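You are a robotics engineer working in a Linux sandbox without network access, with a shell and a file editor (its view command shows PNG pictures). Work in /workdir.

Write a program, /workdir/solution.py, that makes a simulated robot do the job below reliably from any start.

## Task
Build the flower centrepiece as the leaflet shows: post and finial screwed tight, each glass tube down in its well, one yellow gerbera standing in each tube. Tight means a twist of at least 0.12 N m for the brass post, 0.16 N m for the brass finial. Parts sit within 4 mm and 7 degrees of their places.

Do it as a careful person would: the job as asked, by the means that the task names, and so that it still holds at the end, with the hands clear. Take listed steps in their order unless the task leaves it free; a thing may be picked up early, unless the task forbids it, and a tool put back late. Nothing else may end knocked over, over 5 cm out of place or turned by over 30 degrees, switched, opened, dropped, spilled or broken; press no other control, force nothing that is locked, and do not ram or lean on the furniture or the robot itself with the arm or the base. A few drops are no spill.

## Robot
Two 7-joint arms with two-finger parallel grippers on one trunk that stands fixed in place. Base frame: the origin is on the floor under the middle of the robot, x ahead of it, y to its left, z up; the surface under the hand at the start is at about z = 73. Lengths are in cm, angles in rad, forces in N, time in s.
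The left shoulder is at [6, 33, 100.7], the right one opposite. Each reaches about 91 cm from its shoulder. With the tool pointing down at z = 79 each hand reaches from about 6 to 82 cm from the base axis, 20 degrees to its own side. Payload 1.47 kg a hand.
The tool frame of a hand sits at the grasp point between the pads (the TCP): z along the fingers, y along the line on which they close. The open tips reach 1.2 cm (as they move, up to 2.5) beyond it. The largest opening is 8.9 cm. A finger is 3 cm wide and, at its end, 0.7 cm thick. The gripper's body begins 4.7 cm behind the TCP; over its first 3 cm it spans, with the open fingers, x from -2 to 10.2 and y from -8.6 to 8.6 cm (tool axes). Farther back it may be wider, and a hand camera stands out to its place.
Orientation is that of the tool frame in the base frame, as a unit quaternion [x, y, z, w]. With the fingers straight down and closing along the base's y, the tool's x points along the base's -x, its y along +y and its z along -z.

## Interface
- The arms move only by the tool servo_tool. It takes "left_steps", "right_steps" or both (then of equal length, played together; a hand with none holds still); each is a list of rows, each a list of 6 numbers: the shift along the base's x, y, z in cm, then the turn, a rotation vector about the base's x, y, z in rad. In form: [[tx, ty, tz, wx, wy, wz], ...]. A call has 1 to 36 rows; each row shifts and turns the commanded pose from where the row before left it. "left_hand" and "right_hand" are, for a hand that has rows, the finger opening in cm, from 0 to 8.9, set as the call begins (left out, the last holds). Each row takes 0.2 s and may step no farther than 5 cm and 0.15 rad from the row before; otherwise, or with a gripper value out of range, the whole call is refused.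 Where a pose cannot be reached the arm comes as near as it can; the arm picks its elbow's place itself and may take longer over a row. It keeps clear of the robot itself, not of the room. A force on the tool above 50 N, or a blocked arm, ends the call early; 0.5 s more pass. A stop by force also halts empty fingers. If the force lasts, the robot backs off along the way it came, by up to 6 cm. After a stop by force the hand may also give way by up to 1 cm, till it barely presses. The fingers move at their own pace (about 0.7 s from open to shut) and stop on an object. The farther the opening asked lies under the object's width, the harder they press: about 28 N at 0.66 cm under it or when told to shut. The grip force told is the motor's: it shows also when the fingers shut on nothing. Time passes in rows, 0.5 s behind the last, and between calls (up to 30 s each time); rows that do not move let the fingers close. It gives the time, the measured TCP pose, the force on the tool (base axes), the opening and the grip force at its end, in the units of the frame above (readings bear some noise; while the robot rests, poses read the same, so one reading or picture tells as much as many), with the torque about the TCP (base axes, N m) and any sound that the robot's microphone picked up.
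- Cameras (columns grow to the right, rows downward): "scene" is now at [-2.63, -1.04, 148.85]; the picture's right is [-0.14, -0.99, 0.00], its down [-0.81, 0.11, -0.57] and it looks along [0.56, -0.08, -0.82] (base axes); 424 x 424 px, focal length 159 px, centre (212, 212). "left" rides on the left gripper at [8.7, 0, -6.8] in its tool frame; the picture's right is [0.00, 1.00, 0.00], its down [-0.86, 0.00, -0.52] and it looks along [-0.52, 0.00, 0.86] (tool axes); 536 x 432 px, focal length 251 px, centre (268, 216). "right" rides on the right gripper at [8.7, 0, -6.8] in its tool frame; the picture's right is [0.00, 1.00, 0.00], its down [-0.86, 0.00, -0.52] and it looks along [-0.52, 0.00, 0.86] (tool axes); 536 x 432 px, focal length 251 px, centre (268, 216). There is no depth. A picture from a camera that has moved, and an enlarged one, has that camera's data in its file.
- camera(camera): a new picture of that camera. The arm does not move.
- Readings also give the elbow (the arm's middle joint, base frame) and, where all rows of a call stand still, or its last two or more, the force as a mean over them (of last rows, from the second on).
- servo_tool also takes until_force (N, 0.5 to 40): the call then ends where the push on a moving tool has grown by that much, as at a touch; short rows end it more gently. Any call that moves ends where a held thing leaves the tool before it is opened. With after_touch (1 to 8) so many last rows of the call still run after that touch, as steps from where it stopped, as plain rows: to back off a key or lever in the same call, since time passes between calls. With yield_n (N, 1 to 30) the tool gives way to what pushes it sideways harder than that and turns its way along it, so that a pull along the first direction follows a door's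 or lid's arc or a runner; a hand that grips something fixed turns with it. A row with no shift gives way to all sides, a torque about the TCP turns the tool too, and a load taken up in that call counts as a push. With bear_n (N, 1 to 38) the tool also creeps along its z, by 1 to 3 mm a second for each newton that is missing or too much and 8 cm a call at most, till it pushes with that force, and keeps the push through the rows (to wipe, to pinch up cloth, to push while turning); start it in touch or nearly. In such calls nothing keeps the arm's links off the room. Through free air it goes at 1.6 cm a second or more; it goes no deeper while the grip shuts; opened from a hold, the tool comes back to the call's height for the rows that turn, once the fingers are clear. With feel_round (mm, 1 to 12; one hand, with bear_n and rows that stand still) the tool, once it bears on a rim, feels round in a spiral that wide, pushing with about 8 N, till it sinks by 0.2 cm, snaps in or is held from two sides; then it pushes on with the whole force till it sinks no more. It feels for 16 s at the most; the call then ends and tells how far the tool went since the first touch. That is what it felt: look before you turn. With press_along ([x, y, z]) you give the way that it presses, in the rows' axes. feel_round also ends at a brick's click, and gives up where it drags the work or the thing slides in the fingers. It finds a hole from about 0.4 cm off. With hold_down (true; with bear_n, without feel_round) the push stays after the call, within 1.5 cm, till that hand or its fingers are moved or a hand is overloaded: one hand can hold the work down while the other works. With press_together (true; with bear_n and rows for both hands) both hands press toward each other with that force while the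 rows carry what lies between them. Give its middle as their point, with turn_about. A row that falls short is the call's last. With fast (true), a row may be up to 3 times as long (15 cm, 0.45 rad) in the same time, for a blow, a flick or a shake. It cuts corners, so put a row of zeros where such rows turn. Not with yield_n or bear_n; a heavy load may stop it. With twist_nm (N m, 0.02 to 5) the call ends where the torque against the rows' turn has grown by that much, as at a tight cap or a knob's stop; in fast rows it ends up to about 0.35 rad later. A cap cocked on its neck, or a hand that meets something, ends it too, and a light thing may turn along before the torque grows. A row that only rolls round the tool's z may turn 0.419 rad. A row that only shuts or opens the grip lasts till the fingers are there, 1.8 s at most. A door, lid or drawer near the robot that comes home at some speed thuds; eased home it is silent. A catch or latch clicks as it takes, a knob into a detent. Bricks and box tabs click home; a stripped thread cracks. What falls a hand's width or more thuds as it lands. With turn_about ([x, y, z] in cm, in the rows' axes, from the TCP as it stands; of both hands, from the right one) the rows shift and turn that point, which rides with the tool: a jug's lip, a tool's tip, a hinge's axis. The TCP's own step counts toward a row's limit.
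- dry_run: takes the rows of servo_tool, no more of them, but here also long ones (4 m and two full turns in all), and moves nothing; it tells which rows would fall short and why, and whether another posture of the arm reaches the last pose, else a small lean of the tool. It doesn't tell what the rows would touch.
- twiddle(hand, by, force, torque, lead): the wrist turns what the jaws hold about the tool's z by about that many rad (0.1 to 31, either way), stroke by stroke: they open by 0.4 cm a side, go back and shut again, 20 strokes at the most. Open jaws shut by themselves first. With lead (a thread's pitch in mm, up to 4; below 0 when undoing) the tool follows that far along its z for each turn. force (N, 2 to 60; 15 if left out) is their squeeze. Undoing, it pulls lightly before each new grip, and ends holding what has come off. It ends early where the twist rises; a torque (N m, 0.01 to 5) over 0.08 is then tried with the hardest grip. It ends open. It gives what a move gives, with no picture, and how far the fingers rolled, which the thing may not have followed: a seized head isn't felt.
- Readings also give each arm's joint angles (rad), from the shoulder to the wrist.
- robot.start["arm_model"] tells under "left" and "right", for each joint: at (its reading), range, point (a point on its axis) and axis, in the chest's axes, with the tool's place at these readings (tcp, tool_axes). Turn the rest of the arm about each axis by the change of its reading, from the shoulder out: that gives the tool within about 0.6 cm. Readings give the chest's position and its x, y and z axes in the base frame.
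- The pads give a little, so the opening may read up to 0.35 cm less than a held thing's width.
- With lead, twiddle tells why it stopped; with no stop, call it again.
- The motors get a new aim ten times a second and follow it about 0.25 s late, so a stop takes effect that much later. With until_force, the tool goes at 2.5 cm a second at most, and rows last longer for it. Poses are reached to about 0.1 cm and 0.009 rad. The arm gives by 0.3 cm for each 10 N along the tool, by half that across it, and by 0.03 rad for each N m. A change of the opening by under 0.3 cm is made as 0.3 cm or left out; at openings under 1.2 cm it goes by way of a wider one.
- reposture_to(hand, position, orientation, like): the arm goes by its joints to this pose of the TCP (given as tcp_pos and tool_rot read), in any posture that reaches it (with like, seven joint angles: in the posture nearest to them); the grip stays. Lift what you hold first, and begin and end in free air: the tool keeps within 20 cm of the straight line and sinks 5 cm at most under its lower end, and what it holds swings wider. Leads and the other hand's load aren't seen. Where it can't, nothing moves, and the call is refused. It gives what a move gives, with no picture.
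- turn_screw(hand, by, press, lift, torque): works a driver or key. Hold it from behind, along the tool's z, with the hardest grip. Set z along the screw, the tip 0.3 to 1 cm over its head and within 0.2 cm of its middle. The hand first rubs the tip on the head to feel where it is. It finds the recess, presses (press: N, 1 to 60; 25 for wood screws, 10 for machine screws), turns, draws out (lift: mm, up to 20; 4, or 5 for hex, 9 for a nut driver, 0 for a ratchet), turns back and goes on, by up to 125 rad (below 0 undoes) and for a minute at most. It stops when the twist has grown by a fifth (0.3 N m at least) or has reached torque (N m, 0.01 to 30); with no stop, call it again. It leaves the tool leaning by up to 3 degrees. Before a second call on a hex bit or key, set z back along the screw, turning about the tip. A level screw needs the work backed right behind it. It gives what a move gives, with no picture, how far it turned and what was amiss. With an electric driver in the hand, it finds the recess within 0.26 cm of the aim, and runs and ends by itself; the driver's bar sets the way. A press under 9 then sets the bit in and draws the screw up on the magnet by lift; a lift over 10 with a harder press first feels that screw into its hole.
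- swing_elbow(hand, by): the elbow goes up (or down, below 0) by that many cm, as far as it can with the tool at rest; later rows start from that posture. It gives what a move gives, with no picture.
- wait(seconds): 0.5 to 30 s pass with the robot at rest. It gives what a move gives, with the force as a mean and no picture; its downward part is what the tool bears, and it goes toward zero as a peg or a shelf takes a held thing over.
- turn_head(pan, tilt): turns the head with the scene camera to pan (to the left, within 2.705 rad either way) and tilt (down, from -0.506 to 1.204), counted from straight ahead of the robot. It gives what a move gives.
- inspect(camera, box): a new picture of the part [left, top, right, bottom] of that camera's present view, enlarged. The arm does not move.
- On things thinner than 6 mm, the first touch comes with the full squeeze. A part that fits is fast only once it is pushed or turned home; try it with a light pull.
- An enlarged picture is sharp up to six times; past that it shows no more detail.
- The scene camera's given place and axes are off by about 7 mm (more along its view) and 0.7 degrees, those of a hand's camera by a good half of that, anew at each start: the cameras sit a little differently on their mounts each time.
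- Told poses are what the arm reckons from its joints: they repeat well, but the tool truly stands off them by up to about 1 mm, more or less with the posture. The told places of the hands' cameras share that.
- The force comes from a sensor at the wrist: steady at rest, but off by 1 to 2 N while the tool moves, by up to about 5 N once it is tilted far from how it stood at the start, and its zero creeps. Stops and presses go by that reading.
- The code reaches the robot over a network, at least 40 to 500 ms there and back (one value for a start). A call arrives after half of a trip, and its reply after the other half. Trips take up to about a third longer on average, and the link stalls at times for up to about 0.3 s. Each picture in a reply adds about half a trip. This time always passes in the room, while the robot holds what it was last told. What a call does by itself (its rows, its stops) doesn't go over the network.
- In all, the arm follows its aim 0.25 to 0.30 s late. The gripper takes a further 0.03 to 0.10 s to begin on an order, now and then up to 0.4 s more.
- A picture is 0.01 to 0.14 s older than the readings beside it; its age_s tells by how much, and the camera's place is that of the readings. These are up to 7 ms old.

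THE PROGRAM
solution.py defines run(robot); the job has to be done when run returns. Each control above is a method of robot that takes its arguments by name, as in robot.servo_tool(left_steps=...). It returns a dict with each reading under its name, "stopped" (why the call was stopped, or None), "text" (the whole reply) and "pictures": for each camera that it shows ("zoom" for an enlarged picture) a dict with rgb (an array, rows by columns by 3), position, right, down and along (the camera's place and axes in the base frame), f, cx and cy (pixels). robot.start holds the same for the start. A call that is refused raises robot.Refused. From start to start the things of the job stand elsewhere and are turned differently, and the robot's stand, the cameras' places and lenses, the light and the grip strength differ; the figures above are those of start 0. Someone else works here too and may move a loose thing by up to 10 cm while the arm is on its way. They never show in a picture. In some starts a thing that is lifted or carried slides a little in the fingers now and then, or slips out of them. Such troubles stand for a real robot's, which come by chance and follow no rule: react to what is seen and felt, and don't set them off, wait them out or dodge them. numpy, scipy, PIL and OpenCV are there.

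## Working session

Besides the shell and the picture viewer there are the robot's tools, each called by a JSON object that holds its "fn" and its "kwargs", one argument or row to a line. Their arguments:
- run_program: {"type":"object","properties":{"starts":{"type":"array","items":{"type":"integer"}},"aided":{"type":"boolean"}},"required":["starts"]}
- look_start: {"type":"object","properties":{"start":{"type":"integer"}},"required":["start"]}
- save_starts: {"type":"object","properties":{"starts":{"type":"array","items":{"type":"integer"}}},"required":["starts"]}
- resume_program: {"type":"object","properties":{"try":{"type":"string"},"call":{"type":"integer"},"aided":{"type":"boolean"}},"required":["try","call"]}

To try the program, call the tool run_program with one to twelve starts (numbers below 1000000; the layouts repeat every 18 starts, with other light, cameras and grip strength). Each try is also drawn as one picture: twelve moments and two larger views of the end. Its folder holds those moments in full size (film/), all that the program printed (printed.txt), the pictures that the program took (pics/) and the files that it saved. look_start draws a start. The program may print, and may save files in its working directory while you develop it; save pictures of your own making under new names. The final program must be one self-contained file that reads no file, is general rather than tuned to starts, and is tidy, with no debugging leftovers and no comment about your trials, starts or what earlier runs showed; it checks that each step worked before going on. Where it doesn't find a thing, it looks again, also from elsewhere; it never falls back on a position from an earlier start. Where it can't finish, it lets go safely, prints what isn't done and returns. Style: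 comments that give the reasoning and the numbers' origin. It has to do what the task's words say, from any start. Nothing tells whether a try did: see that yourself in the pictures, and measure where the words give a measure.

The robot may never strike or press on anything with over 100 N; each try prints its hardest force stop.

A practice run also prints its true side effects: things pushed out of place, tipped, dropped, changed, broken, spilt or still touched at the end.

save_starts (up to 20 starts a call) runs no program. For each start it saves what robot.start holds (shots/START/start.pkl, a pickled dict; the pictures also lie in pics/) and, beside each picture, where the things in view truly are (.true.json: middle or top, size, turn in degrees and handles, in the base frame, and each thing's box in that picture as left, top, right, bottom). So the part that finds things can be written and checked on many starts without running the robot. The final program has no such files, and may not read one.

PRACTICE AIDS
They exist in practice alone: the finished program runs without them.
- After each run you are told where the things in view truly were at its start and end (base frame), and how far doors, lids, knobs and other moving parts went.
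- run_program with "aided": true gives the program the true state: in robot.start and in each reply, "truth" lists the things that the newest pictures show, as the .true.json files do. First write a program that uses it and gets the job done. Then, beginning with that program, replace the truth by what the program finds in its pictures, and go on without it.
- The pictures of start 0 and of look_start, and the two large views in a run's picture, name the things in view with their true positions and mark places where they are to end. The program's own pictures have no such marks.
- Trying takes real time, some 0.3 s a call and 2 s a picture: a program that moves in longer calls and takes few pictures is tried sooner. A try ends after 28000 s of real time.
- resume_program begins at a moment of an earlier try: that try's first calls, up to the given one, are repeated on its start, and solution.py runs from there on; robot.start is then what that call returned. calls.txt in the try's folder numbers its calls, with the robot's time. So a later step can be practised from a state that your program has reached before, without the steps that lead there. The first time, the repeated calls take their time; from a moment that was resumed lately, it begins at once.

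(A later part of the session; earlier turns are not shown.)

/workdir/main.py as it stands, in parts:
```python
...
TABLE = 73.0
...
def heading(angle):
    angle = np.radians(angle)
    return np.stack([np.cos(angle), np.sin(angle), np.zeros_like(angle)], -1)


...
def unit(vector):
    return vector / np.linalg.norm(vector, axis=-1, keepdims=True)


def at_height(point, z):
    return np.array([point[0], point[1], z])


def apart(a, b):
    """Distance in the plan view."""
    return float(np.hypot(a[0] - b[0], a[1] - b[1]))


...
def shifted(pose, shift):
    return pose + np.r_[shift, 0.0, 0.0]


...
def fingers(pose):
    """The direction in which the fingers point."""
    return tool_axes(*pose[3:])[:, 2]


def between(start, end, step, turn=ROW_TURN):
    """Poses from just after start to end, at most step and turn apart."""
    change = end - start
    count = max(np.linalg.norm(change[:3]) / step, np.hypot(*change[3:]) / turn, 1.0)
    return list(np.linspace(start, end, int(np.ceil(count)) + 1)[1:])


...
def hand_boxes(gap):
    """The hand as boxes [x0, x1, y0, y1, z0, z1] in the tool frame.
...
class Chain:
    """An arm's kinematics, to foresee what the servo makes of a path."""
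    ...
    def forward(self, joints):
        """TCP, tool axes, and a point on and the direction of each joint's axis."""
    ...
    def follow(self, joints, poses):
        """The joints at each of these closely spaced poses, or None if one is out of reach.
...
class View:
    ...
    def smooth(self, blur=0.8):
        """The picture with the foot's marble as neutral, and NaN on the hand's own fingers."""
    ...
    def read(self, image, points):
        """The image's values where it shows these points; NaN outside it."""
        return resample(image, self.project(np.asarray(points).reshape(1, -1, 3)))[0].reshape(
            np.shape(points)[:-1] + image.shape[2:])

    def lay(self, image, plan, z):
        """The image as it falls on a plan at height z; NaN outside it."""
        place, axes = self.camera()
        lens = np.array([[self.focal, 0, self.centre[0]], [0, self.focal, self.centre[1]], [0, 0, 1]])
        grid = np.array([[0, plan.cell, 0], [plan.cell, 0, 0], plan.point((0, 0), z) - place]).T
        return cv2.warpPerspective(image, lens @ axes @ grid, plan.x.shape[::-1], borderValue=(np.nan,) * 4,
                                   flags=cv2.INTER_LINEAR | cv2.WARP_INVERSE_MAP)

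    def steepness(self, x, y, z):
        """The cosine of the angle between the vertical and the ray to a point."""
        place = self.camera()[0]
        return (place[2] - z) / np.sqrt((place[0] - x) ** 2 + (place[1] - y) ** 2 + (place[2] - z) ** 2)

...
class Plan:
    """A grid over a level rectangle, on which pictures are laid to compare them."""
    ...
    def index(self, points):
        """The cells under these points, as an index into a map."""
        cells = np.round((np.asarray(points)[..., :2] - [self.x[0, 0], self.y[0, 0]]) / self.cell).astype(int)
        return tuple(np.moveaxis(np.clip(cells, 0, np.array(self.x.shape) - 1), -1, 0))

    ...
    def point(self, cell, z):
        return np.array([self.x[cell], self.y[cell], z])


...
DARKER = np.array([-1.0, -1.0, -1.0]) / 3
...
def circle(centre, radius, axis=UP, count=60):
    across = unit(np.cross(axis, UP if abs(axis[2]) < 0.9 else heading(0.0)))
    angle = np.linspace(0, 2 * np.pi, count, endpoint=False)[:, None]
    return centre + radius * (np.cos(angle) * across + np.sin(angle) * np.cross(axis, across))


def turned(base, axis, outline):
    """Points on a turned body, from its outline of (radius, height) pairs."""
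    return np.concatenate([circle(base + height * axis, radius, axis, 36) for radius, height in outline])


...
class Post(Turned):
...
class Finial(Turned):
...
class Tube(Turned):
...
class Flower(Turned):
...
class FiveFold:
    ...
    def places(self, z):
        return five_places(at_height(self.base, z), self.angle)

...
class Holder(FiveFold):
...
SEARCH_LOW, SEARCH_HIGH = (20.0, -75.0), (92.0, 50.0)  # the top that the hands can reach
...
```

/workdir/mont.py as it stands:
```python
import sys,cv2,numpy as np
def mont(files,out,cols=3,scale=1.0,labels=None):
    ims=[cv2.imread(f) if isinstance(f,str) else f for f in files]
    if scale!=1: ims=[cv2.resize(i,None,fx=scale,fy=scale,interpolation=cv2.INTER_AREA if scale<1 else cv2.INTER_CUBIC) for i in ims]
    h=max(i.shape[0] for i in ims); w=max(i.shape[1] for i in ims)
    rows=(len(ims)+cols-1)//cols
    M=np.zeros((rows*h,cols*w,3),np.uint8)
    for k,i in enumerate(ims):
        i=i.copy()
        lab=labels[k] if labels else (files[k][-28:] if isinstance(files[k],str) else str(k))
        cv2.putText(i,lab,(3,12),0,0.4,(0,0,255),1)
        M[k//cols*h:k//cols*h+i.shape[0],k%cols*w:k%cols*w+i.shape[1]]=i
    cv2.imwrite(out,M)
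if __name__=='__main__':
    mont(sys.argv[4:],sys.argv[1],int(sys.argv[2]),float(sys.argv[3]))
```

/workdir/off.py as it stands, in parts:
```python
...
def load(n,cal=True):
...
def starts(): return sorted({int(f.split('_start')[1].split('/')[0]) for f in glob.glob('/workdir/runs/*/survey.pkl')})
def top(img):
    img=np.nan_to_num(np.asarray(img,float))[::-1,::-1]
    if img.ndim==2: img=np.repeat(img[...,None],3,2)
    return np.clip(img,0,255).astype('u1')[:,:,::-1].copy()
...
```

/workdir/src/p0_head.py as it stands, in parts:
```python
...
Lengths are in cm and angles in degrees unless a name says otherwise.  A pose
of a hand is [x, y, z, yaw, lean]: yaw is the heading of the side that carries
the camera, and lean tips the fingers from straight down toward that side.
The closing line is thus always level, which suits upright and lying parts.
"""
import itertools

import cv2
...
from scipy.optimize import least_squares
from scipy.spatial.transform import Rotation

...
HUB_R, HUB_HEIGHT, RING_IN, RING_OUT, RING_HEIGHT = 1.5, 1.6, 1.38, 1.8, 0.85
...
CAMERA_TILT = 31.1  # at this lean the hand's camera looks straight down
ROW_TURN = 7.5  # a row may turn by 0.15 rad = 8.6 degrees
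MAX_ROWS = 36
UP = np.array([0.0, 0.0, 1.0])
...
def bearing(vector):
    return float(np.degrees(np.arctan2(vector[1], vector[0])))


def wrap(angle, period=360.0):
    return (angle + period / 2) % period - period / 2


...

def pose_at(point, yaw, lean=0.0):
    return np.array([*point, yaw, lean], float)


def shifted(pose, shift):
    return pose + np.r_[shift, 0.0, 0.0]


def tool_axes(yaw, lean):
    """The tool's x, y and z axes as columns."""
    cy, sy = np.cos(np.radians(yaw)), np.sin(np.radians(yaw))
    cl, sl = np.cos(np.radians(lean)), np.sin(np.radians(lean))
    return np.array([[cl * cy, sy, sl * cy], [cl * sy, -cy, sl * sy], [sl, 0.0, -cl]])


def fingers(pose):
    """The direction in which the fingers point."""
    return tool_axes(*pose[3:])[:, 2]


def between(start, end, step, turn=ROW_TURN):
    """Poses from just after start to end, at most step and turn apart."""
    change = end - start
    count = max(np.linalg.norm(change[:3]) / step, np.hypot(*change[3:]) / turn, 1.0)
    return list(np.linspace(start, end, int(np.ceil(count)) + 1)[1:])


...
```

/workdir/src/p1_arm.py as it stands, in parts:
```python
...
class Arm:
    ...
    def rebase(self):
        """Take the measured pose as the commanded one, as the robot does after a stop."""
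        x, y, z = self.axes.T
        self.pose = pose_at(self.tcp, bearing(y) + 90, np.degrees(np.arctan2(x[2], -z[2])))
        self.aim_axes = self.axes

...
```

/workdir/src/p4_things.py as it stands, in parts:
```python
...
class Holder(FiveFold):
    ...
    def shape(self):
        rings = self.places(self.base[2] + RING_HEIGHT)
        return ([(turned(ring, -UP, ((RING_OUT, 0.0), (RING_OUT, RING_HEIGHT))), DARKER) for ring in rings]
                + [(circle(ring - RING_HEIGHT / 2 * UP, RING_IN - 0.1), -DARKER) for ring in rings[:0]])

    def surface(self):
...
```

```bash
cd /workdir; cat solution.py off.py t2.py t5.py build.py
```

```text
import sys,pickle; sys.path.insert(0,'/workdir')
from main import *
def run(robot):
    A={s:Arm(robot,s) for s in('left','right')}; out=[]; truth={}
    def tr(r):
        for t in r.get('truth',[]): truth[(t['name'],tuple(t['centre']))]=t
    tr(robot.start)
    def shot(a,tag,target=None,radius=None):
        v=a.photo(target,radius); tr(robot.wait(seconds=.5))
        out.append(dict(tag=tag,side=a.side,gap=v.gap,rgb=v.rgb,told_place=v.told_place,told_axes=v.told_axes,focal=v.focal,centre=v.centre))
    def go(a,p,**k):
        if a.chain.follow(a.joints,between(a.pose,p,4)) is None: print('skip',a.side,p.round(0)); return False
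        a.go(p,**k); return True
    for s,a in A.items():
        a.go(pose_at(at_height(a.pose,110),*a.pose[3:]))
        y=33 if s=='left' else -33
        r=a.note(robot.reposture_to(hand=s,position=[40,y*1.2,108],orientation=list(Rotation.from_matrix(tool_axes(0,0)).as_quat()),like=[0,-.5,0,1.9,0,1.2,0])); a.rebase()
    F=[np.array(t['centre']) for t in truth.values() if 'foot' in t['name']][0]; F[2]=FOOT_TOP
    for s,ys in(('right',(-52,-33,-14)),('left',(43,24,5))):
        a=A[s]
        for i,y in enumerate(ys):
            for x in (36,53,70)[::1 if i%2==0 else -1]:
                if go(a,viewpoint(np.array([x,y,TABLE]),39,0)): shot(a,'survey')
        for d,yaw,lean in((40,0,31),(26,0,31),(27,80,0),(27,-80,0),(27,0,0)) if s=='right' else ((42,-50,55),(28,-50,55),(30,-20,40)):
            if go(a,viewpoint(F,d,yaw,lean)): shot(a,'calib',F,10)
        a.go(pose_at(at_height(a.pose,105),0,10))
        if s=='right':
          for t in [t for t in truth.values() if 'glass' in t['name'] and t['tilt']>45][:1]:
            c=np.array(t['centre']); ax=t['yaw']+90
            for d,yaw,lean in((30,0,31),(32,wrap(ax,180),65),(32,wrap(ax,180),0),(30,wrap(ax+90,180),10)):
                if go(a,viewpoint(c,d,yaw,lean)): shot(a,'lying',c,6)
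        a.go(pose_at(at_height(a.pose,105),0,10)); a.go(pose_at([35,45 if s=='left' else -50,108],0,0))
    pickle.dump(dict(views=out,truth=list(truth.values())),open('survey.pkl','wb'))
import pickle,glob,sys,time,os
os.system('python3 /workdir/build.py')
from main import *
from mont import mont
np.set_printoptions(precision=3,suppress=True,linewidth=220)
class FA:
    def __init__(s,side): s.side=side; s.mount=np.zeros(6); s.white=np.ones(3,np.float32)
def mkview(d,A):
    v=View.__new__(View); v.__dict__.update(d); v.arm=A[d['side']]; return v
def load(n,cal=True):
    f=sorted(glob.glob(f'/workdir/runs/*_start{n}/survey.pkl'))[-1]; D=pickle.load(open(f,'rb'))
    A={s:FA(s) for s in('left','right')}
    if cal and os.path.exists(f'/workdir/cal/{n}.pkl'):
        for s,(m,w) in pickle.load(open(f'/workdir/cal/{n}.pkl','rb')).items(): A[s].mount=m; A[s].white=w
    V=[mkview(d,A) for d in D['views']]
    T={}
    for t in D['truth']:
        k=[k for k in('foot','holder','glass','gerbera','post','finial','stand','rest') if k in t['name']]
        if k and not any(np.linalg.norm(np.array(t['centre'])-u['centre'])<.5 for u in T.get(k[0],[])): T.setdefault(k[0],[]).append(t)
    return V,T,A
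def starts(): return sorted({int(f.split('_start')[1].split('/')[0]) for f in glob.glob('/workdir/runs/*/survey.pkl')})
def top(img):
    img=np.nan_to_num(np.asarray(img,float))[::-1,::-1]
    if img.ndim==2: img=np.repeat(img[...,None],3,2)
    return np.clip(img,0,255).astype('u1')[:,:,::-1].copy()
def overlay(v,bodies,s=1):
    im=cv2.resize(v.rgb[:,:,::-1].copy(),None,fx=s,fy=s,interpolation=cv2.INTER_CUBIC)
    sm=v.rgb.astype('f')
    for b,c in bodies:
        t=Trace(v,sm,b,c,.2)
        for u,w in t.outline(b):
            u,w=int(round((u+.5)*s-.5)),int(round((w+.5)*s-.5))
            if 0<=u<im.shape[1] and 0<=w<im.shape[0]: im[w,u]=(0,0,255)
    return im
from off import *
import warnings; warnings.simplefilter('ignore')
for n in ([int(a) for a in sys.argv[1:]] or starts()):
    V,T,A=load(n,False); out={}
    F=find_foot([v for v in V if v.tag=='survey' and v.side=='right'])
    for s in('right','left'):
        S=[v for v in V if v.side==s and (abs(v.project(F.base)-[268,190])<[210,150]).all()]
        x,q=fit(S,lambda t:F.varied(t).shape(),[0]*10,F.freedom()+[.6]*3+[.012]*3,(1.6,.8,.4,.2,.15),True)
        G=F.varied(x)
        pts=circle(at_height(G.base,FOOT_TOP),3.2); w=np.nanmedian(np.concatenate([v.read(v.smooth()-12,pts) for v in S]),0); out[s]=(x[4:],(w/w.mean()).astype('f'))
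    print(n,G.base,T['foot'][0]['centre'])
    pickle.dump(out,open(f'cal/{n}.pkl','wb'))
from off import *
import warnings; warnings.simplefilter('ignore')
ims=[]
for n in ([int(a) for a in sys.argv[1:]] or starts()):
    V,T,A=load(n); S=[v for v in V if v.tag=='survey']; t=time.time(); C=lambda k:[np.array(u['centre']) for u in T[k]]
    F=find_foot(S); near=best_views(S,F.base)
    table=np.nanmedian(np.concatenate([v.read(v.tones(),circle(F.base,FOOT_R+2.5)) for v in near]),0)
    vol=Volume(S,table); t1=time.time()-t
    H=find_holder(S,table); fl=find_flowers(S,vol); br=find_brass(S,vol,fl,F); tb=find_standing_tubes(S); t2=time.time()-t
    ly=find_lying_tubes(S,vol.see_through)
    d=lambda p,k:round(float(min(np.linalg.norm(p-c) for c in C(k))),1)
    hy=T['holder'][0]['yaw']
    print(n,'H',H and (round(apart(H.base,C('holder')[0]-.57*heading(hy)),2),round(wrap(H.angle-hy,72),1)),'FL',[d(f.middle,'gerbera') for f in fl],'B',{k:d(b.middle,k) for k,b in br.items()},'t %.1f %.1f %.1f'%(t1,t2,time.time()-t))
    print('    T',[(round(float(s),2),d(u.middle,'glass')) for u,s in tb[:7]],'L',[(round(float(s),2),d(u.middle,'glass')) for u,s in ly[:3]])
    bare,h=vol.ground([F]+([H] if H else [])+fl+list(br.values())+[u for u,s in tb[:5]])
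    ims.append(top(np.dstack([h*25,h*8,bare*120])))
mont(ims,'view/a.png',3,1.4)
import glob
open('/workdir/main.py','w').write(''.join(open(f).read() for f in sorted(glob.glob('/workdir/src/p*.py'))))
```

View /workdir/start0/pics/000_scene.png

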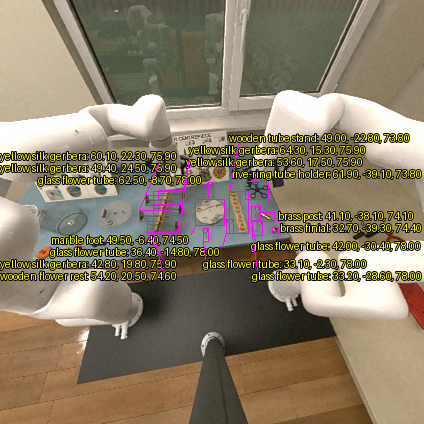

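```bash
cd /workdir; python3 - <<'E'
from off import *
V,T,A=load(18)
for k,v in T.items():
    for t in v: print({a:b for a,b in t.items() if a not in('box',)})
E
ls runs; ls view; cat runs/*start0/printed.txt | tail -30
```

```text
{'name': 'marble foot', 'centre': [49.5, -6.4, 74.5], 'size': [17.0, 17.0, 3.1], 'yaw': 6.0, 'tilt': 0, 'foot_top_z': [73.0, 76.1]}
{'name': 'five-ring tube holder', 'centre': [61.9, -39.1, 73.8], 'size': [14.5, 15.0, 1.6], 'yaw': -151.0, 'tilt': 0, 'foot_top_z': [73.0, 74.6]}
{'name': 'glass flower tube', 'centre': [42.0, -30.4, 78.0], 'size': [2.6, 2.6, 10.0], 'yaw': -15.0, 'tilt': 0, 'foot_top_z': [73.0, 83.0]}
{'name': 'glass flower tube', 'centre': [36.4, -14.8, 78.0], 'size': [2.6, 2.6, 10.0], 'yaw': -39.0, 'tilt': 0, 'foot_top_z': [73.0, 83.0]}
{'name': 'glass flower tube', 'centre': [33.1, -2.3, 78.0], 'size': [2.6, 2.6, 10.0], 'yaw': 4.0, 'tilt': 0, 'foot_top_z': [73.0, 83.0]}
{'name': 'glass flower tube', 'centre': [33.2, -28.6, 78.0], 'size': [2.6, 2.6, 10.0], 'yaw': -178.0, 'tilt': 0, 'foot_top_z': [73.0, 83.0]}
{'name': 'glass flower tube', 'centre': [62.5, -8.7, 78.0], 'size': [2.6, 2.6, 10.0], 'yaw': 22.0, 'tilt': 0, 'foot_top_z': [73.0, 83.0]}
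{'name': 'yellow silk gerbera', 'centre': [42.8, 19.8, 75.9], 'size': [5.7, 6.0, 16.4], 'yaw': -86.0, 'tilt': 90, 'foot_top_z': [73.0, 78.7]}
{'name': 'yellow silk gerbera', 'centre': [49.4, 24.5, 75.9], 'size': [5.7, 6.0, 16.4], 'yaw': 94.0, 'tilt': 90, 'foot_top_z': [73.0, 78.7]}
{'name': 'yellow silk gerbera', 'centre': [53.6, 17.5, 75.9], 'size': [5.7, 6.0, 16.4], 'yaw': -86.0, 'tilt': 90, 'foot_top_z': [73.0, 78.7]}
{'name': 'yellow silk gerbera', 'centre': [60.1, 22.3, 75.9], 'size': [5.7, 6.0, 16.4], 'yaw': 94.0, 'tilt': 90, 'foot_top_z': [73.0, 78.7]}
{'name': 'yellow silk gerbera', 'centre': [64.3, 15.3, 75.9], 'size': [5.7, 6.0, 16.4], 'yaw': -86.0, 'tilt': 90, 'foot_top_z': [73.0, 78.7]}
{'name': 'brass post', 'centre': [41.1, -38.1, 74.1], 'size': [2.2, 2.2, 8.1], 'yaw': -136.0, 'tilt': 90, 'foot_top_z': [73.0, 75.2]}
{'name': 'brass finial', 'centre': [32.7, -39.3, 74.4], 'size': [3.0, 3.0, 2.8], 'yaw': 166.0, 'tilt': 0, 'foot_top_z': [73.0, 75.8]}
{'name': 'wooden tube stand', 'centre': [49.0, -22.8, 73.8], 'size': [4.8, 29.6, 1.7], 'yaw': -90.0, 'tilt': 0, 'foot_top_z': [73.0, 74.7]}
{'name': 'wooden flower rest', 'centre': [54.2, 20.5, 74.6], 'size': [4.4, 27.0, 3.3], 'yaw': -102.0, 'tilt': 0, 'foot_top_z': [73.0, 76.3]}
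002_start1
003_start0
004_start0
005_start0
006_start0
007_start0
008_start0
009_start18
010_start19
010_start20
010_start21
010_start22
010_start23
010_start24
010_start25
010_start26
010_start27
011_start28
011_start29
011_start30
011_start31
011_start32
011_start33
011_start34
011_start35
011_start37
a.png
b.png
c.png
h.png
left go [42.48 18.27 95.38] err [-0.06  0.01  0.03] q [-1.019, -0.773, 1.161, 2.279, 0.726, 1.312, -0.213] F [0.0, -0.8, 0.3] gap 3.0 0.0 t 619.8 
left go [42.48 18.27 89.38] err [-0.08  0.09  0.02] q [-0.843, -0.414, 1.262, 2.391, 0.271, 0.932, -1.562] F [-0.2, -1.0, -0.1] gap 3.0 0.0 t 623.5 
left go [42.3  17.42 82.3 ] err [ 0.06 -0.04  0.02] q [-1.182, -0.335, 1.674, 2.463, 0.25, 0.709, -1.484] F [0.1, -0.5, -0.2] gap 3.0 0.2 t 624.9 
left go [42.48 18.27 77.38] err [-0.02  0.05  0.02] q [-1.496, -0.415, 2.007, 2.48, 0.384, 0.571, -1.578] F [0.3, -0.6, 0.7] gap 3.0 0.1 t 626.9 
left grip 0 0.0 23.2 [-0.1, -0.7, 0.3] [42.5, 18.23, 77.38]
left go [42.48 18.27 87.38] err [ 0.05 -0.05  0.01] q [-0.867, -0.353, 1.307, 2.428, 0.222, 0.853, -1.511] F [-0.7, -0.7, -0.3] gap 0.0 22.5 t 629.9 
   T yellow silk gerbera [46.3, 18.8, 75.9] -95.0 90 [73.0, 78.7]
   T yellow silk gerbera [73.4, -62.2, 81.2] 121.0 180 [73.0, 89.4]
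   T yellow silk gerbera [57.0, 16.8, 75.9] -95.0 90 [73.0, 78.7]
   T yellow silk gerbera [63.4, 21.2, 75.9] 104.0 90 [73.0, 78.7]
   T yellow silk gerbera [67.8, 14.7, 75.9] -119.0 90 [73.0, 78.7]
left go [42.48 18.27 99.38] err [-0.   -0.09  0.05] q [-0.695, -0.508, 1.005, 2.213, 0.26, 1.232, -1.62] F [-0.3, -0.3, -0.1] gap 0.0 22.8 t 632.7 
left go [ 45  15 102] err [ 0.01  0.03 -0.07] q [-0.396, -0.319, 0.293, 2.66, 1.672, 1.351, -2.335] F [-0.2, 1.0, -0.5] gap 0.0 22.9 t 636.2 
left go [43.44 -2.58 95.76] err [-0.02  0.09  0.  ] q [-0.169, -0.045, 0.688, 2.564, 2.257, 0.983, -2.653] F [-0.1, 0.9, -0.1] gap 0.0 23.4 t 638.0 
Traceback (most recent call last):
  File "solution.py", line 27, in run
    d.go(h,[45,15,102],R); d.go(h,W+[0,0,86]-R.apply(loc),R); d.snap(h,'over'); d.snap('right','r',W+[0,0,88],12); d.truth('gerb')
                                                                                ~~~~~~^^^^^^^^^^^^^^^^^^^^^^^^^^^
  File "/workdir/devlib.py", line 44, in snap
    r=s.r.inspect(camera=h,box=box); pic=r['pictures']['zoom']
Refused: -29 is not a number from 0 to 432
```

```bash
cd /workdir; cat > t7.py <<'E'
from off import *
import warnings; warnings.simplefilter('ignore')
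ims=[]
for n in ([int(a) for a in sys.argv[1:]] or starts()):
    V,T,A=load(n); S=[v for v in V if v.tag=='survey']
    plan=Plan(SEARCH_LOW,SEARCH_HIGH,0.15)
    best=np.full(plan.x.shape,-1.); img=np.zeros(plan.x.shape+(3,))
    for v in S:
        f=v.lay(v.smooth()-12,plan,TABLE+2); st=np.where(np.isfinite(f[...,0]),v.steepness(plan.x,plan.y,TABLE),-2)
        m=st>best; img[m]=f[m]; best=np.maximum(best,st)
    im=top(img); cv2.putText(im,str(n),(5,25),0,.8,(0,0,255),2); ims.append(im)
mont(ims,'view/a.png',2,1)
E
python3 t7.py 18 19 20 21 22 23
```

```text
(no output)
```

View /workdir/view/a.png

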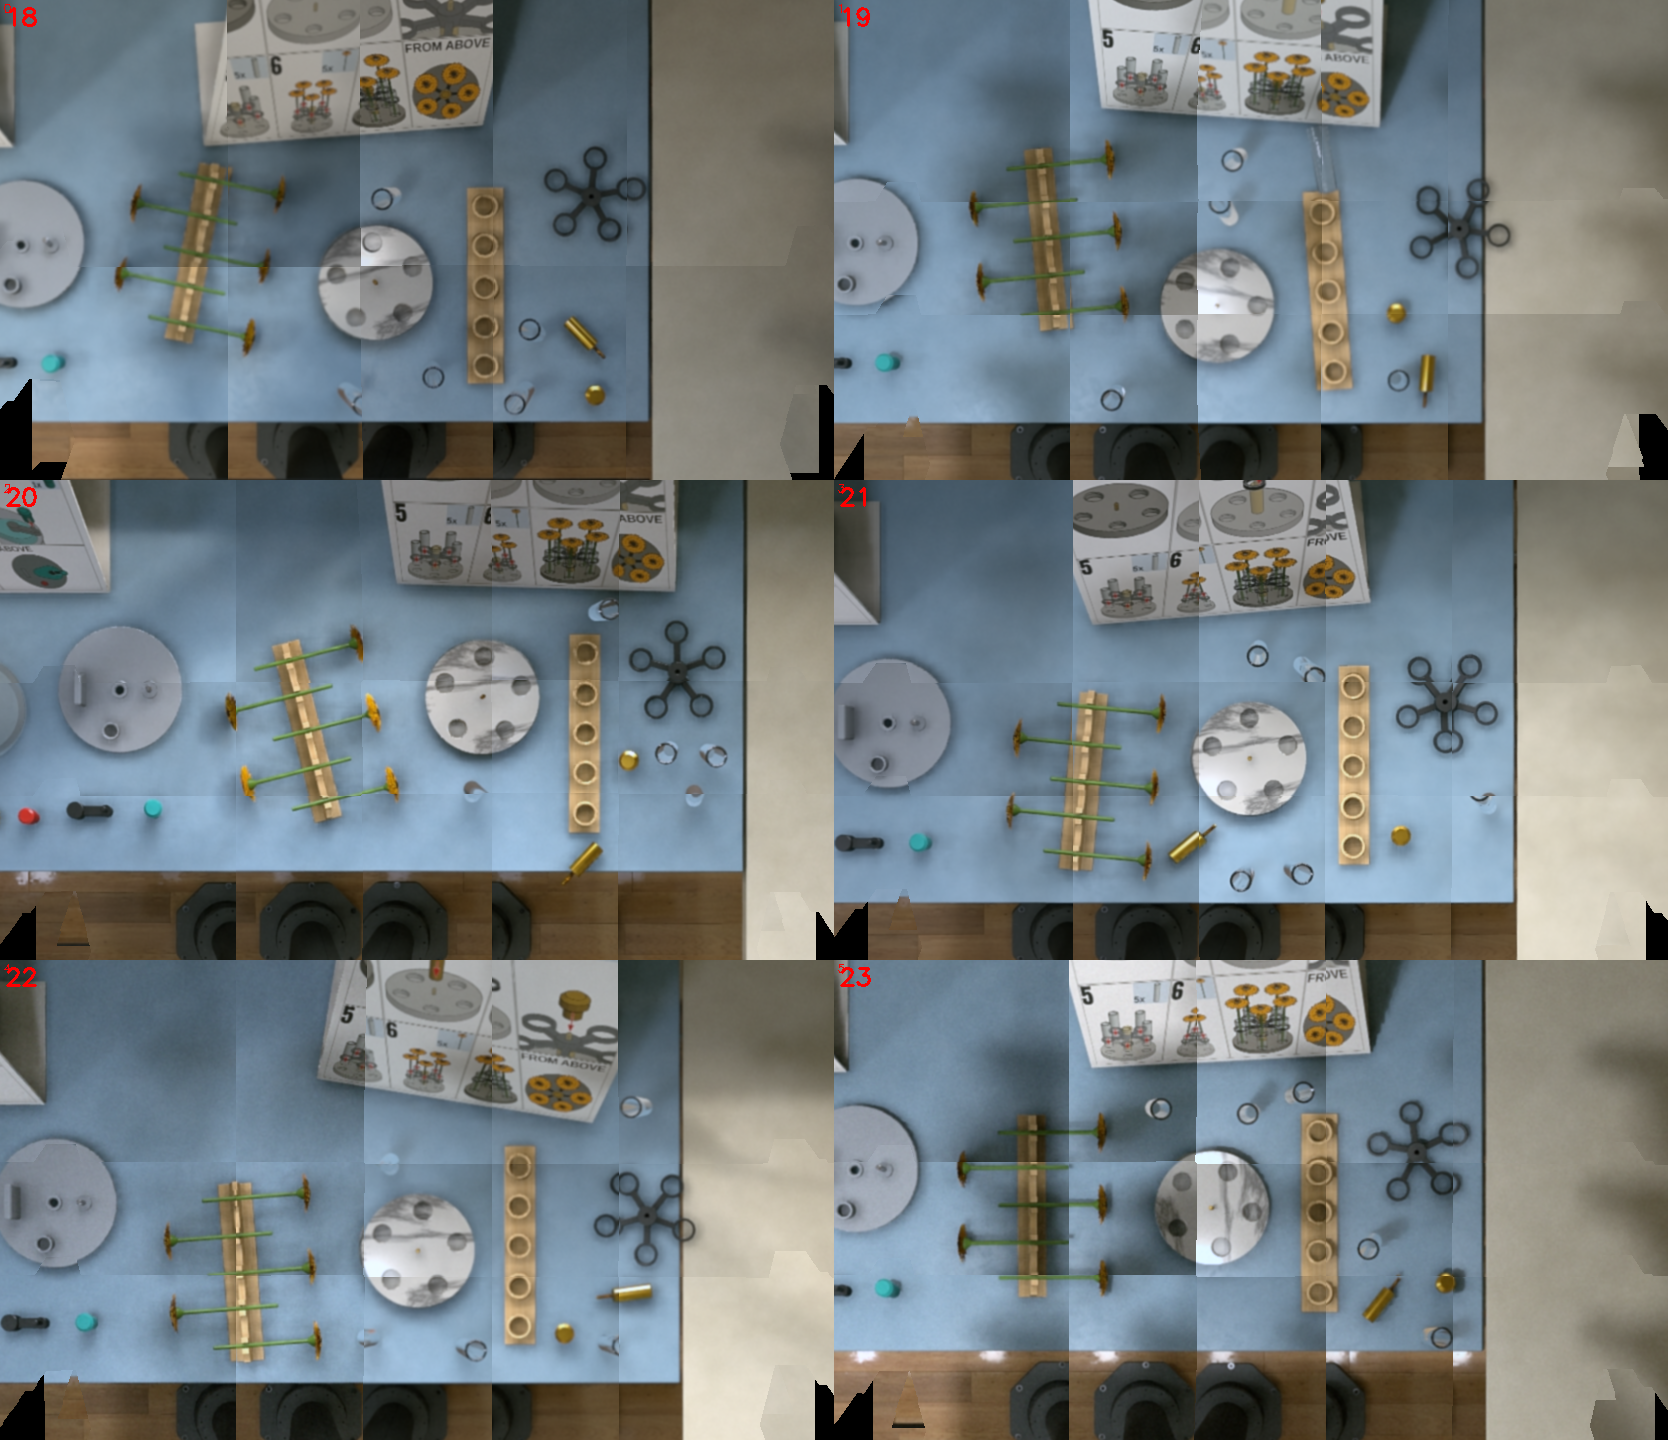

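```bash
cd /workdir; ls shots | tr '\n' ' '; python3 - <<'E'
from off import *
import pickle
st=pickle.load(open('shots/0/start.pkl','rb'))
for s in('left','right'):
    c=Chain(st,s); print(c.limits.T); tcp,tool,pts,ax=c.forward(np.array([0,-.5,0,1.9,0,1.2,0])); print(tcp,tool,pts,sep='\n')
for n in starts():
    V,T,A=load(n)
    S=np.array([6,33]);R=np.array([6,-33])
    g=[]
    for t in T['gerbera']:
        c=np.array(t['centre']); g.append(c)
    far=max(T['gerbera'],key=lambda t:t['centre'][0]); c=np.array(far['centre'])+4*heading(far['yaw'])
    print(n,'foot',T['foot'][0]['centre'][:2],'dL %.0f dR %.0f'%(apart(T['foot'][0]['centre'],S),apart(T['foot'][0]['centre'],R)),'farflower',c[:2].round(0),far['yaw'],'%.1f'%apart(c,S),'holder %.1f'%apart(T['holder'][0]['centre'],R),'tube %.1f'%max(apart(t['centre'],R) for t in T['glass']),'near %.1f'%min(apart(t['centre'],R) for k in('glass','post','finial') for t in T[k]))
E
```

```text
0 1 10 11 12 13 14 15 16 17 2 3 4 5 6 7 8 9 [[-3.054 -2.025 -3.054 -0.052 -3.054 -1.658 -3.054]
 [ 3.054  2.059  3.054  3.159  3.054  3.107  3.054]]
[ 48.2    33.    125.158]
[[ 0.857  0.     0.516]
 [ 0.    -1.     0.   ]
 [ 0.516  0.    -0.857]]
[[  5.977  32.992 100.7  ]
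 [  5.977  32.992 100.7  ]
 [ -8.071  32.985 126.409]
 [ -3.472  32.991 128.931]
 [ 28.968  33.    142.393]
 [ 28.968  33.    142.393]
 [ 40.48   33.    137.996]]
[[-3.054 -2.025 -3.054 -0.052 -3.054 -1.658 -3.054]
 [ 3.054  2.059  3.054  3.159  3.054  3.107  3.054]]
[ 48.232 -32.997 125.148]
[[ 0.857  0.     0.515]
 [ 0.    -1.     0.   ]
 [ 0.515  0.    -0.857]]
[[  6.003 -33.008 100.7  ]
 [  6.003 -33.008 100.7  ]
 [ -8.049 -33.012 126.415]
 [ -3.437 -33.01  128.933]
 [ 29.003 -32.996 142.382]
 [ 29.003 -32.996 142.382]
 [ 40.512 -32.999 137.986]]
18 foot [49.5, -6.4] dL 59 dR 51 farflower [65. 11.] -86.0 62.5 holder 56.2 tube 61.5 near 27.4
19 foot [46.1, -7.5] dL 57 dR 48 farflower [69. 12.] -69.0 66.1 holder 52.2 tube 66.3 near 29.2
20 foot [59.4, -22.2] dL 77 dR 54 farflower [68.  0.] -60.0 69.8 holder 60.6 tube 66.5 near 28.4
21 foot [50.3, -12.3] dL 63 dR 49 farflower [58.  5.] -80.0 59.4 holder 53.2 tube 63.5 near 31.0
22 foot [48.4, -12.7] dL 62 dR 47 farflower [58.  8.] -70.0 57.4 holder 49.0 tube 65.3 near 29.7
23 foot [54.7, -6.8] dL 63 dR 55 farflower [67. 13.] -74.0 64.3 holder 57.1 tube 72.5 near 30.1
24 foot [50.4, -9.0] dL 61 dR 50 farflower [59. 15.] -68.0 55.7 holder 58.7 tube 45.0 near 26.1
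25 foot [55.7, -22.4] dL 74 dR 51 farflower [69. -5.] -81.0 73.7 holder 66.2 tube 63.4 near 31.6
26 foot [58.4, -15.7] dL 72 dR 55 farflower [66.  1.] -67.0 68.5 holder 62.2 tube 68.3 near 28.0
27 foot [52.4, -12.6] dL 65 dR 51 farflower [61.  5.] -87.0 61.4 holder 46.6 tube 60.6 near 25.7
28 foot [47.5, -19.1] dL 67 dR 44 farflower [67.  5.] -63.0 67.2 holder 55.5 tube 60.4 near 29.6
29 foot [58.5, -13.7] dL 70 dR 56 farflower [72.  5.] -80.0 71.5 holder 72.5 tube 75.4 near 38.8
30 foot [61.6, -17.4] dL 75 dR 58 farflower [66.  2.] -63.0 67.1 holder 62.9 tube 44.6 near 27.2
31 foot [45.5, -19.5] dL 66 dR 42 farflower [60.  5.] -70.0 61.1 holder 47.2 tube 58.4 near 24.0
32 foot [51.2, -7.3] dL 61 dR 52 farflower [69. 14.] -63.0 65.5 holder 60.9 tube 70.9 near 30.4
33 foot [43.1, -21.2] dL 66 dR 39 farflower [60.  2.] -57.0 62.1 holder 54.3 tube 63.3 near 33.6
34 foot [52.0, -13.7] dL 66 dR 50 farflower [66.  6.] -74.0 66.0 holder 54.3 tube 66.5 near 31.9
35 foot [60.1, -14.0] dL 72 dR 57 farflower [67.  7.] -72.0 66.4 holder 55.2 tube 73.3 near 34.5
37 foot [46.1, -7.5] dL 57 dR 48 farflower [69. 12.] -69.0 66.1 holder 52.2 tube 66.3 near 29.2
```

```bash
cd /workdir; python3 - <<'E'
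import re
p='src/p0_head.py'; s=open(p).read()
s=s.replace('''of a hand is [x, y, z, yaw, lean]: yaw is the heading of the side that carries
the camera, and lean tips the fingers from straight down toward that side.
The closing line is thus always level, which suits upright and lying parts.
"""
import itertools
''','''of a hand is [x, y, z, yaw, lean, roll]: yaw is the heading of the side that
carries the camera, lean tips the fingers from straight down toward that side,
and roll tips them to its left.  Without roll the closing line is level.
"""
import collections
import itertools
''')
s=s.replace('''from scipy.spatial.transform import Rotation''','''from scipy.spatial import KDTree
from scipy.spatial.transform import Rotation''')
s=s.replace("ROW_TURN = 7.5 ","ROW_TURN = 7.0 ")
s=s.replace('''def pose_at(point, yaw, lean=0.0):
    return np.array([*point, yaw, lean], float)
''','''def pose_at(point, yaw, lean=0.0, roll=0.0):
    return np.array([*point, yaw, lean, roll], float)
''')
s=s.replace("np.r_[shift, 0.0, 0.0]","np.r_[shift, 0.0, 0.0, 0.0]")
a=s.index("def tool_axes"); b=s.index("def fingers")
s=s[:a]+'''def tool_axes(yaw, lean, roll=0.0):
    """The tool's x, y and z axes as columns."""
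    angles = np.radians([yaw, lean, roll])
    (cy, cl, cr), (sy, sl, sr) = np.cos(angles), np.sin(angles)
    return (np.array([[cy, -sy * cr, sy * sr], [sy, cy * cr, -cy * sr], [0.0, sr, cr]])
            @ np.array([[cl, 0.0, sl], [0.0, -1.0, 0.0], [sl, 0.0, -cl]]))


'''+s[b:]
s=s.replace("np.hypot(*change[3:]) / turn","np.linalg.norm(change[3:]) / turn")
open(p,'w').write(s)
p='src/p1_arm.py'; s=open(p).read()
s=s.replace('''        x, y, z = self.axes.T
        self.pose = pose_at(self.tcp, bearing(y) + 90, np.degrees(np.arctan2(x[2], -z[2])))
''','''        x, y, z = self.axes.T
        self.pose = pose_at(self.tcp, wrap(bearing(y) + 90), *np.degrees([np.arctan2(x[2], -z[2]), -np.arcsin(y[2])]))
''')
open(p,'w').write(s)
p='src/p4_things.py'; s=open(p).read()
s=s.replace('''        return ([(turned(ring, -UP, ((RING_OUT, 0.0), (RING_OUT, RING_HEIGHT))), DARKER) for ring in rings]
                + [(circle(ring - RING_HEIGHT / 2 * UP, RING_IN - 0.1), -DARKER) for ring in rings[:0]])
''','''        return [(turned(ring, -UP, ((RING_OUT, 0.0), (RING_OUT, RING_HEIGHT))), DARKER) for ring in rings]
''')
open(p,'w').write(s)
E
python3 - <<'E'
import sys; sys.path.insert(0,'/workdir')
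from off import *
for a in ((30,20,10),(-120,80,-15),(170,-50,5)):
    R=tool_axes(*a); x,y,z=R.T
    print(a,wrap(bearing(y)+90),np.degrees([np.arctan2(x[2],-z[2]),-np.arcsin(y[2])]),np.linalg.det(R))
print(tool_axes(0,0,20))
E
cat runs/008_start0/calls.txt | sed -n 1,200p | grep -n -i twiddle | head; grep -i -A3 "twid" runs/007_start0/printed.txt | head -40
```

```text
(30, 20, 10) 30.0 [20. 10.] 1.0000000000000002
(-120, 80, -15) -120.0 [ 80. -15.] 0.9999999999999999
(170, -50, 5) 170.0 [-50.   5.] 1.0
[[ 1.     0.     0.   ]
 [ 0.    -0.94   0.342]
 [ 0.    -0.342 -0.94 ]]
34:34 123.3 s twiddle
37:37 168.2 s twiddle
40:40 181.4 s twiddle
43:43 194.3 s twiddle
89:89 316.9 s twiddle
91:91 379.0 s twiddle
93:93 423.1 s twiddle
```

```bash
cd /workdir; cat > src/p6_scene.py <<'E'


# A grip: the point at a height on the thing's axis lies at a depth past the TCP.  The turn is the
# hand's yaw, counted from the axis if the thing lies.  The fingers come down at the opening.
Grip = collections.namedtuple("Grip", "height depth turn lean roll opening")

MARGIN = 0.35  # the least room that the hand keeps; close looks place things to about 0.1 cm
AMPLE = 1.5  # more room than this is no gain


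def grip_pose(thing, grip):
    yaw = grip.turn + (0.0 if thing.upright else bearing(thing.axis))
    pose = pose_at(thing.at(grip.height), wrap(yaw), grip.lean, grip.roll)
    return shifted(pose, -grip.depth * fingers(pose))


def hand_corners(pose, gap):
    corners = [corner for box in hand_boxes(gap) for corner in itertools.product(*box.reshape(3, 2))]
    return pose[:3] + np.array(corners) @ tool_axes(*pose[3:]).T


def hand_room(pose, gap, obstacles):
    """How far the hand at this pose stays from the table and the obstacles, up to what is ample."""
    local = (obstacles - pose[:3]) @ tool_axes(*pose[3:])
    boxes = hand_boxes(gap)
    low, high = boxes[:, 0::2], boxes[:, 1::2]
    local = local[((local > low.min(0) - AMPLE) & (local < high.max(0) + AMPLE)).all(1)][:, None]
    room = np.linalg.norm(np.maximum(np.maximum(low - local, local - high), 0), axis=-1).min(initial=AMPLE)
    return min(room, hand_corners(pose, gap)[:, 2].min() - TABLE)


class Load:
    """A thing as it sits in the fingers, which centre it between them."""

    def __init__(self, thing, pose, grip):
        axes = tool_axes(*pose[3:])
        self.thing, self.taken_at, self.grip = thing, pose, grip
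        self.base = (thing.base - pose[:3]) @ axes * [1, 0, 1]
        self.axis = unit(thing.axis @ axes * [1, 0, 1])
        self.points = (thing.surface() - pose[:3]) @ axes

    def surface(self, pose):
        return pose[:3] + self.points @ tool_axes(*pose[3:]).T

    def at(self, pose):
        """The thing where it is with the hand at this pose."""
        axes = tool_axes(*pose[3:])
        if isinstance(self.thing, Holder):
            return Holder(pose[:3] + axes @ self.base, self.thing.angle + pose[3] - self.taken_at[3])
        return type(self.thing)(pose[:3] + axes @ self.base, axes @ self.axis)

    def standing(self, base, yaw):
        """The pose of the hand at which the thing stands upright on this point."""
        lean = np.degrees(np.arctan2(self.axis[0], -self.axis[2]))
        return pose_at(base - tool_axes(yaw, lean) @ self.base, wrap(yaw), lean)

    def lying(self, spot, yaw):
        """The pose of the hand at which the thing lies with its middle over this spot."""
        lean = np.degrees(np.arctan(self.axis[2] / self.axis[0]))
        middle = tool_axes(yaw, lean) @ (self.base + self.axis * self.thing.length / 2)
        return pose_at(at_height(spot, TABLE + self.thing.radius) - middle, wrap(yaw), lean)


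class Scene:
    """What stands where, and how a hand gets about in it."""

    def __init__(self):
        self.foot = None
        self.loose = []  # the parts that lie about
        self.fitted = []  # the names of the parts on the foot's stud
        self.tubes, self.flowers = set(), set()  # the wells that hold one
        self.clutter = np.zeros((0, 3))  # points on everything else
        self.bare = np.zeros((0, 3))  # points on the bare table

    def of_kind(self, kind):
        return [thing for thing in self.loose if isinstance(thing, kind)]

    def built(self):
        """The centrepiece as far as it is built."""
        foot = self.foot
        if foot is None:
            return []
        stack = {"post": Post(at_height(foot.base, FOOT_TOP)), "finial": Finial(at_height(foot.base, HUB_TOP)),
                 "holder": Holder(at_height(foot.base, POST_TOP), foot.angle + (foot.twist or 0.0))}
        wells = foot.places(WELL_BOTTOM)
        return ([foot] + [stack[name] for name in self.fitted] + [Tube(wells[index]) for index in self.tubes]
                + [Flower(wells[index] + TUBE_FLOOR * UP) for index in self.flowers])

    def obstacles(self, without=()):
        things = [thing for thing in self.loose + self.built() if thing not in without]
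        return np.concatenate([self.clutter] + [thing.surface() for thing in things])

    def ceiling(self):
        """The height above which neither a part nor the centrepiece is in the way."""
        return 2.0 + (WELL_BOTTOM + TUBE_FLOOR + FLOWER_LENGTH if self.flowers else HUB_TOP + FINIAL_HEIGHT)

    def way(self, arm, goal, gap, obstacles, load=None, start=None):
        """A way to a pose: straight up, across above everything, and straight down.

        start is a pose with its joints, if not the present ones.  Returns the
        three waypoints and the joints at the last, or None if there is no way.
        """
        start, joints = start or (arm.pose, arm.joints)
        tree = KDTree(obstacles) if len(obstacles) else None
        turn = wrap(goal[3] - start[3])
        for turn in (turn, turn - np.copysign(360.0, turn)):  # the short way round may run the wrist to its stop
            goal = np.r_[goal[:3], start[3] + turn, goal[4:]]
            sweep = [start] + between(start, goal, np.inf, 30.0)
            hang = max(pose[2] - hand_corners(pose, gap)[:, 2].min() for pose in sweep)
            if load:
                hang = max([hang] + [pose[2] - load.surface(pose)[:, 2].min() for pose in sweep])
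            for level in self.ceiling() + hang + np.array([0.0, 12.0]):
                up, over = (shifted(pose, max(level - pose[2], 0.0) * UP) for pose in (start, goal))
                across, down = between(up, over, 2.5, 4.0), between(over, goal, 2.0)
                track = arm.chain.follow(joints, between(start, up, 2.5) + across + down)
                if track is None:
                    break
                if any(hand_room(pose, gap, obstacles) < MARGIN for pose in down):
                    return None
                links = np.concatenate([arm.chain.links(joints) for joints in track[::2] + track[-1:]])
                if links[:, 2].min() < TABLE + LINK_R + 1.0 or (tree and tree.query(links)[0].min() < LINK_R + 1.0):
                    break
                if all(hand_room(pose, gap, obstacles) > 1.0
                       and not (load and tree and tree.query(load.surface(pose))[0].min() < 1.0) for pose in across):
                    return [up, over, goal], track[-1]
        return None

    def first_way(self, arm, goals, gap, obstacles, load=None, start=None, tries=20):
        """The ways to those of the (cost, pose, label) goals that have one, roomiest and cheapest first."""
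        rooms = [hand_room(pose, gap, obstacles) for _, pose, _ in goals]
        ranked = sorted((cost - room, index) for index, ((cost, _, _), room) in enumerate(zip(goals, rooms)) if room > MARGIN)
        for _, index in ranked[:tries]:
            _, pose, label = goals[index]
            way = self.way(arm, pose, gap, obstacles, load, start)
            if way:
                yield way[0], way[1], label

    def choose_grip(self, arm, thing, grips, places, start=None):
        """The best of the (cost, grip) pairs with which the thing can be taken and brought to one of its places."""
        obstacles, opening = self.obstacles([thing]), grips[0][1].opening
        goals = [(cost, grip_pose(thing, grip), grip) for cost, grip in grips]
        for way, joints, grip in self.first_way(arm, goals, opening, obstacles, start=start, tries=60):
            load = Load(thing, way[-1], grip)
            if next(self.first_way(arm, places(load), opening, obstacles, load, (way[-1], joints)), None):
                return grip
        return None

    def spots(self, arm, without, least):
        """(Cost, point) pairs of bare places with at least this much room: open and handy ones are cheap."""
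        room = KDTree(self.obstacles([without])[:, :2]).query(self.bare[:, :2])[0]
        reach = np.linalg.norm(self.bare[:, :2] - arm.shoulder[:2], axis=1)
        cost = np.where(room > least, 0.15 * np.maximum(10.0 - room, 0) + 0.06 * np.maximum(np.abs(reach - 45) - 10, 0), np.inf)
        cost += 0.005 * np.linalg.norm(self.bare - without.middle, axis=1)
        spots = []
        while np.isfinite(cost.min(initial=np.inf)) and len(spots) < 12:
            spots.append((cost.min(), self.bare[cost.argmin()]))
            cost[np.linalg.norm(self.bare - spots[-1][1], axis=1) < 4.0] = np.inf
        return spots


def grips_for(thing, to_stand=False):
    """The (cost, grip) pairs that suit a thing as it stands or lies."""
    opening = 2 * thing.radius + 2.0
    if isinstance(thing, Flower):
        # The stem is held above the part that goes into the tube, with the camera on the head's side.  The
        # more the hand leans over the head, the lower it must hold the stem to keep clear of the petals.
        return [(cost + abs(roll) / 30, Grip(height, 1.6, 0.0, lean, roll, opening))
                for cost, height, lean in ((0.0, 11.9, -18.0), (0.1, 12.1, -9.0), (0.2, 12.3, 0.0), (1.2, 11.0, -27.0), (1.6, 10.0, -34.0))
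                for roll in (0.0, -12.0, 12.0, -22.0, 22.0)]
    if thing.upright:
        # The finger tips end a little above what lies round the part once it is in its place.
        tips = {"post": 3.0, "holder": RING_HEIGHT + 0.2, "finial": 1.1, "tube": TUBE_LENGTH - 2.4}[thing.name]
        leans = (0.0, 6.0) if isinstance(thing, Holder) else (0.0, 10.0, 20.0, 30.0)
        return [(abs(turn) / 400 + lean / 25, Grip(tips + 1.6 * np.sin(np.radians(lean)), 2.45, turn, lean, 0.0, opening))
                for turn in np.arange(-165.0, 166.0, 15.0) for lean in leans]
    depth = 2.45 - thing.radius  # puts the tips level with the axis plus a radius
    if not to_stand:
        middle = POST_BODY / 2 if isinstance(thing, Post) else thing.length / 2
        choices = [(abs(lean) / 60 + abs(shift) / 5, middle + shift, turn, lean)
                   for turn in (0.0, 180.0) for lean in (0.0, 15.0, -15.0, 30.0, 45.0) for shift in (0.0, -1.2, 1.2)]
    else:
        # The hand leans over the top end, so that it still leans no more than that once the thing stands.
        heights = {"post": (4.2, 3.4), "finial": (1.8,), "tube": (8.0, 6.5)}[thing.name]
        choices = [(cost + index / 5, height, turn, lean) for index, height in enumerate(heights)
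                   for cost, turn, lean in ((0.0, 180.0, 45.0), (0.1, 180.0, 55.0), (0.2, 180.0, 35.0), (0.4, 180.0, 65.0),
                                            (0.5, 0.0, -35.0), (0.6, 0.0, -25.0), (0.8, 0.0, -15.0))]
    grips = []
    for cost, height, turn, lean in choices:
        # As deep as leaves the tips' lower edge 0.55 cm above the table.
        cos, sin = np.cos(np.radians(lean)), abs(np.sin(np.radians(lean)))
        depth = 2.45 - (thing.radius - 0.55 - 1.6 * sin) / cos
        grips.append((cost, Grip(height, depth, turn, lean, 0.0, opening)))
    return grips
E
```

```text
(no output)
```

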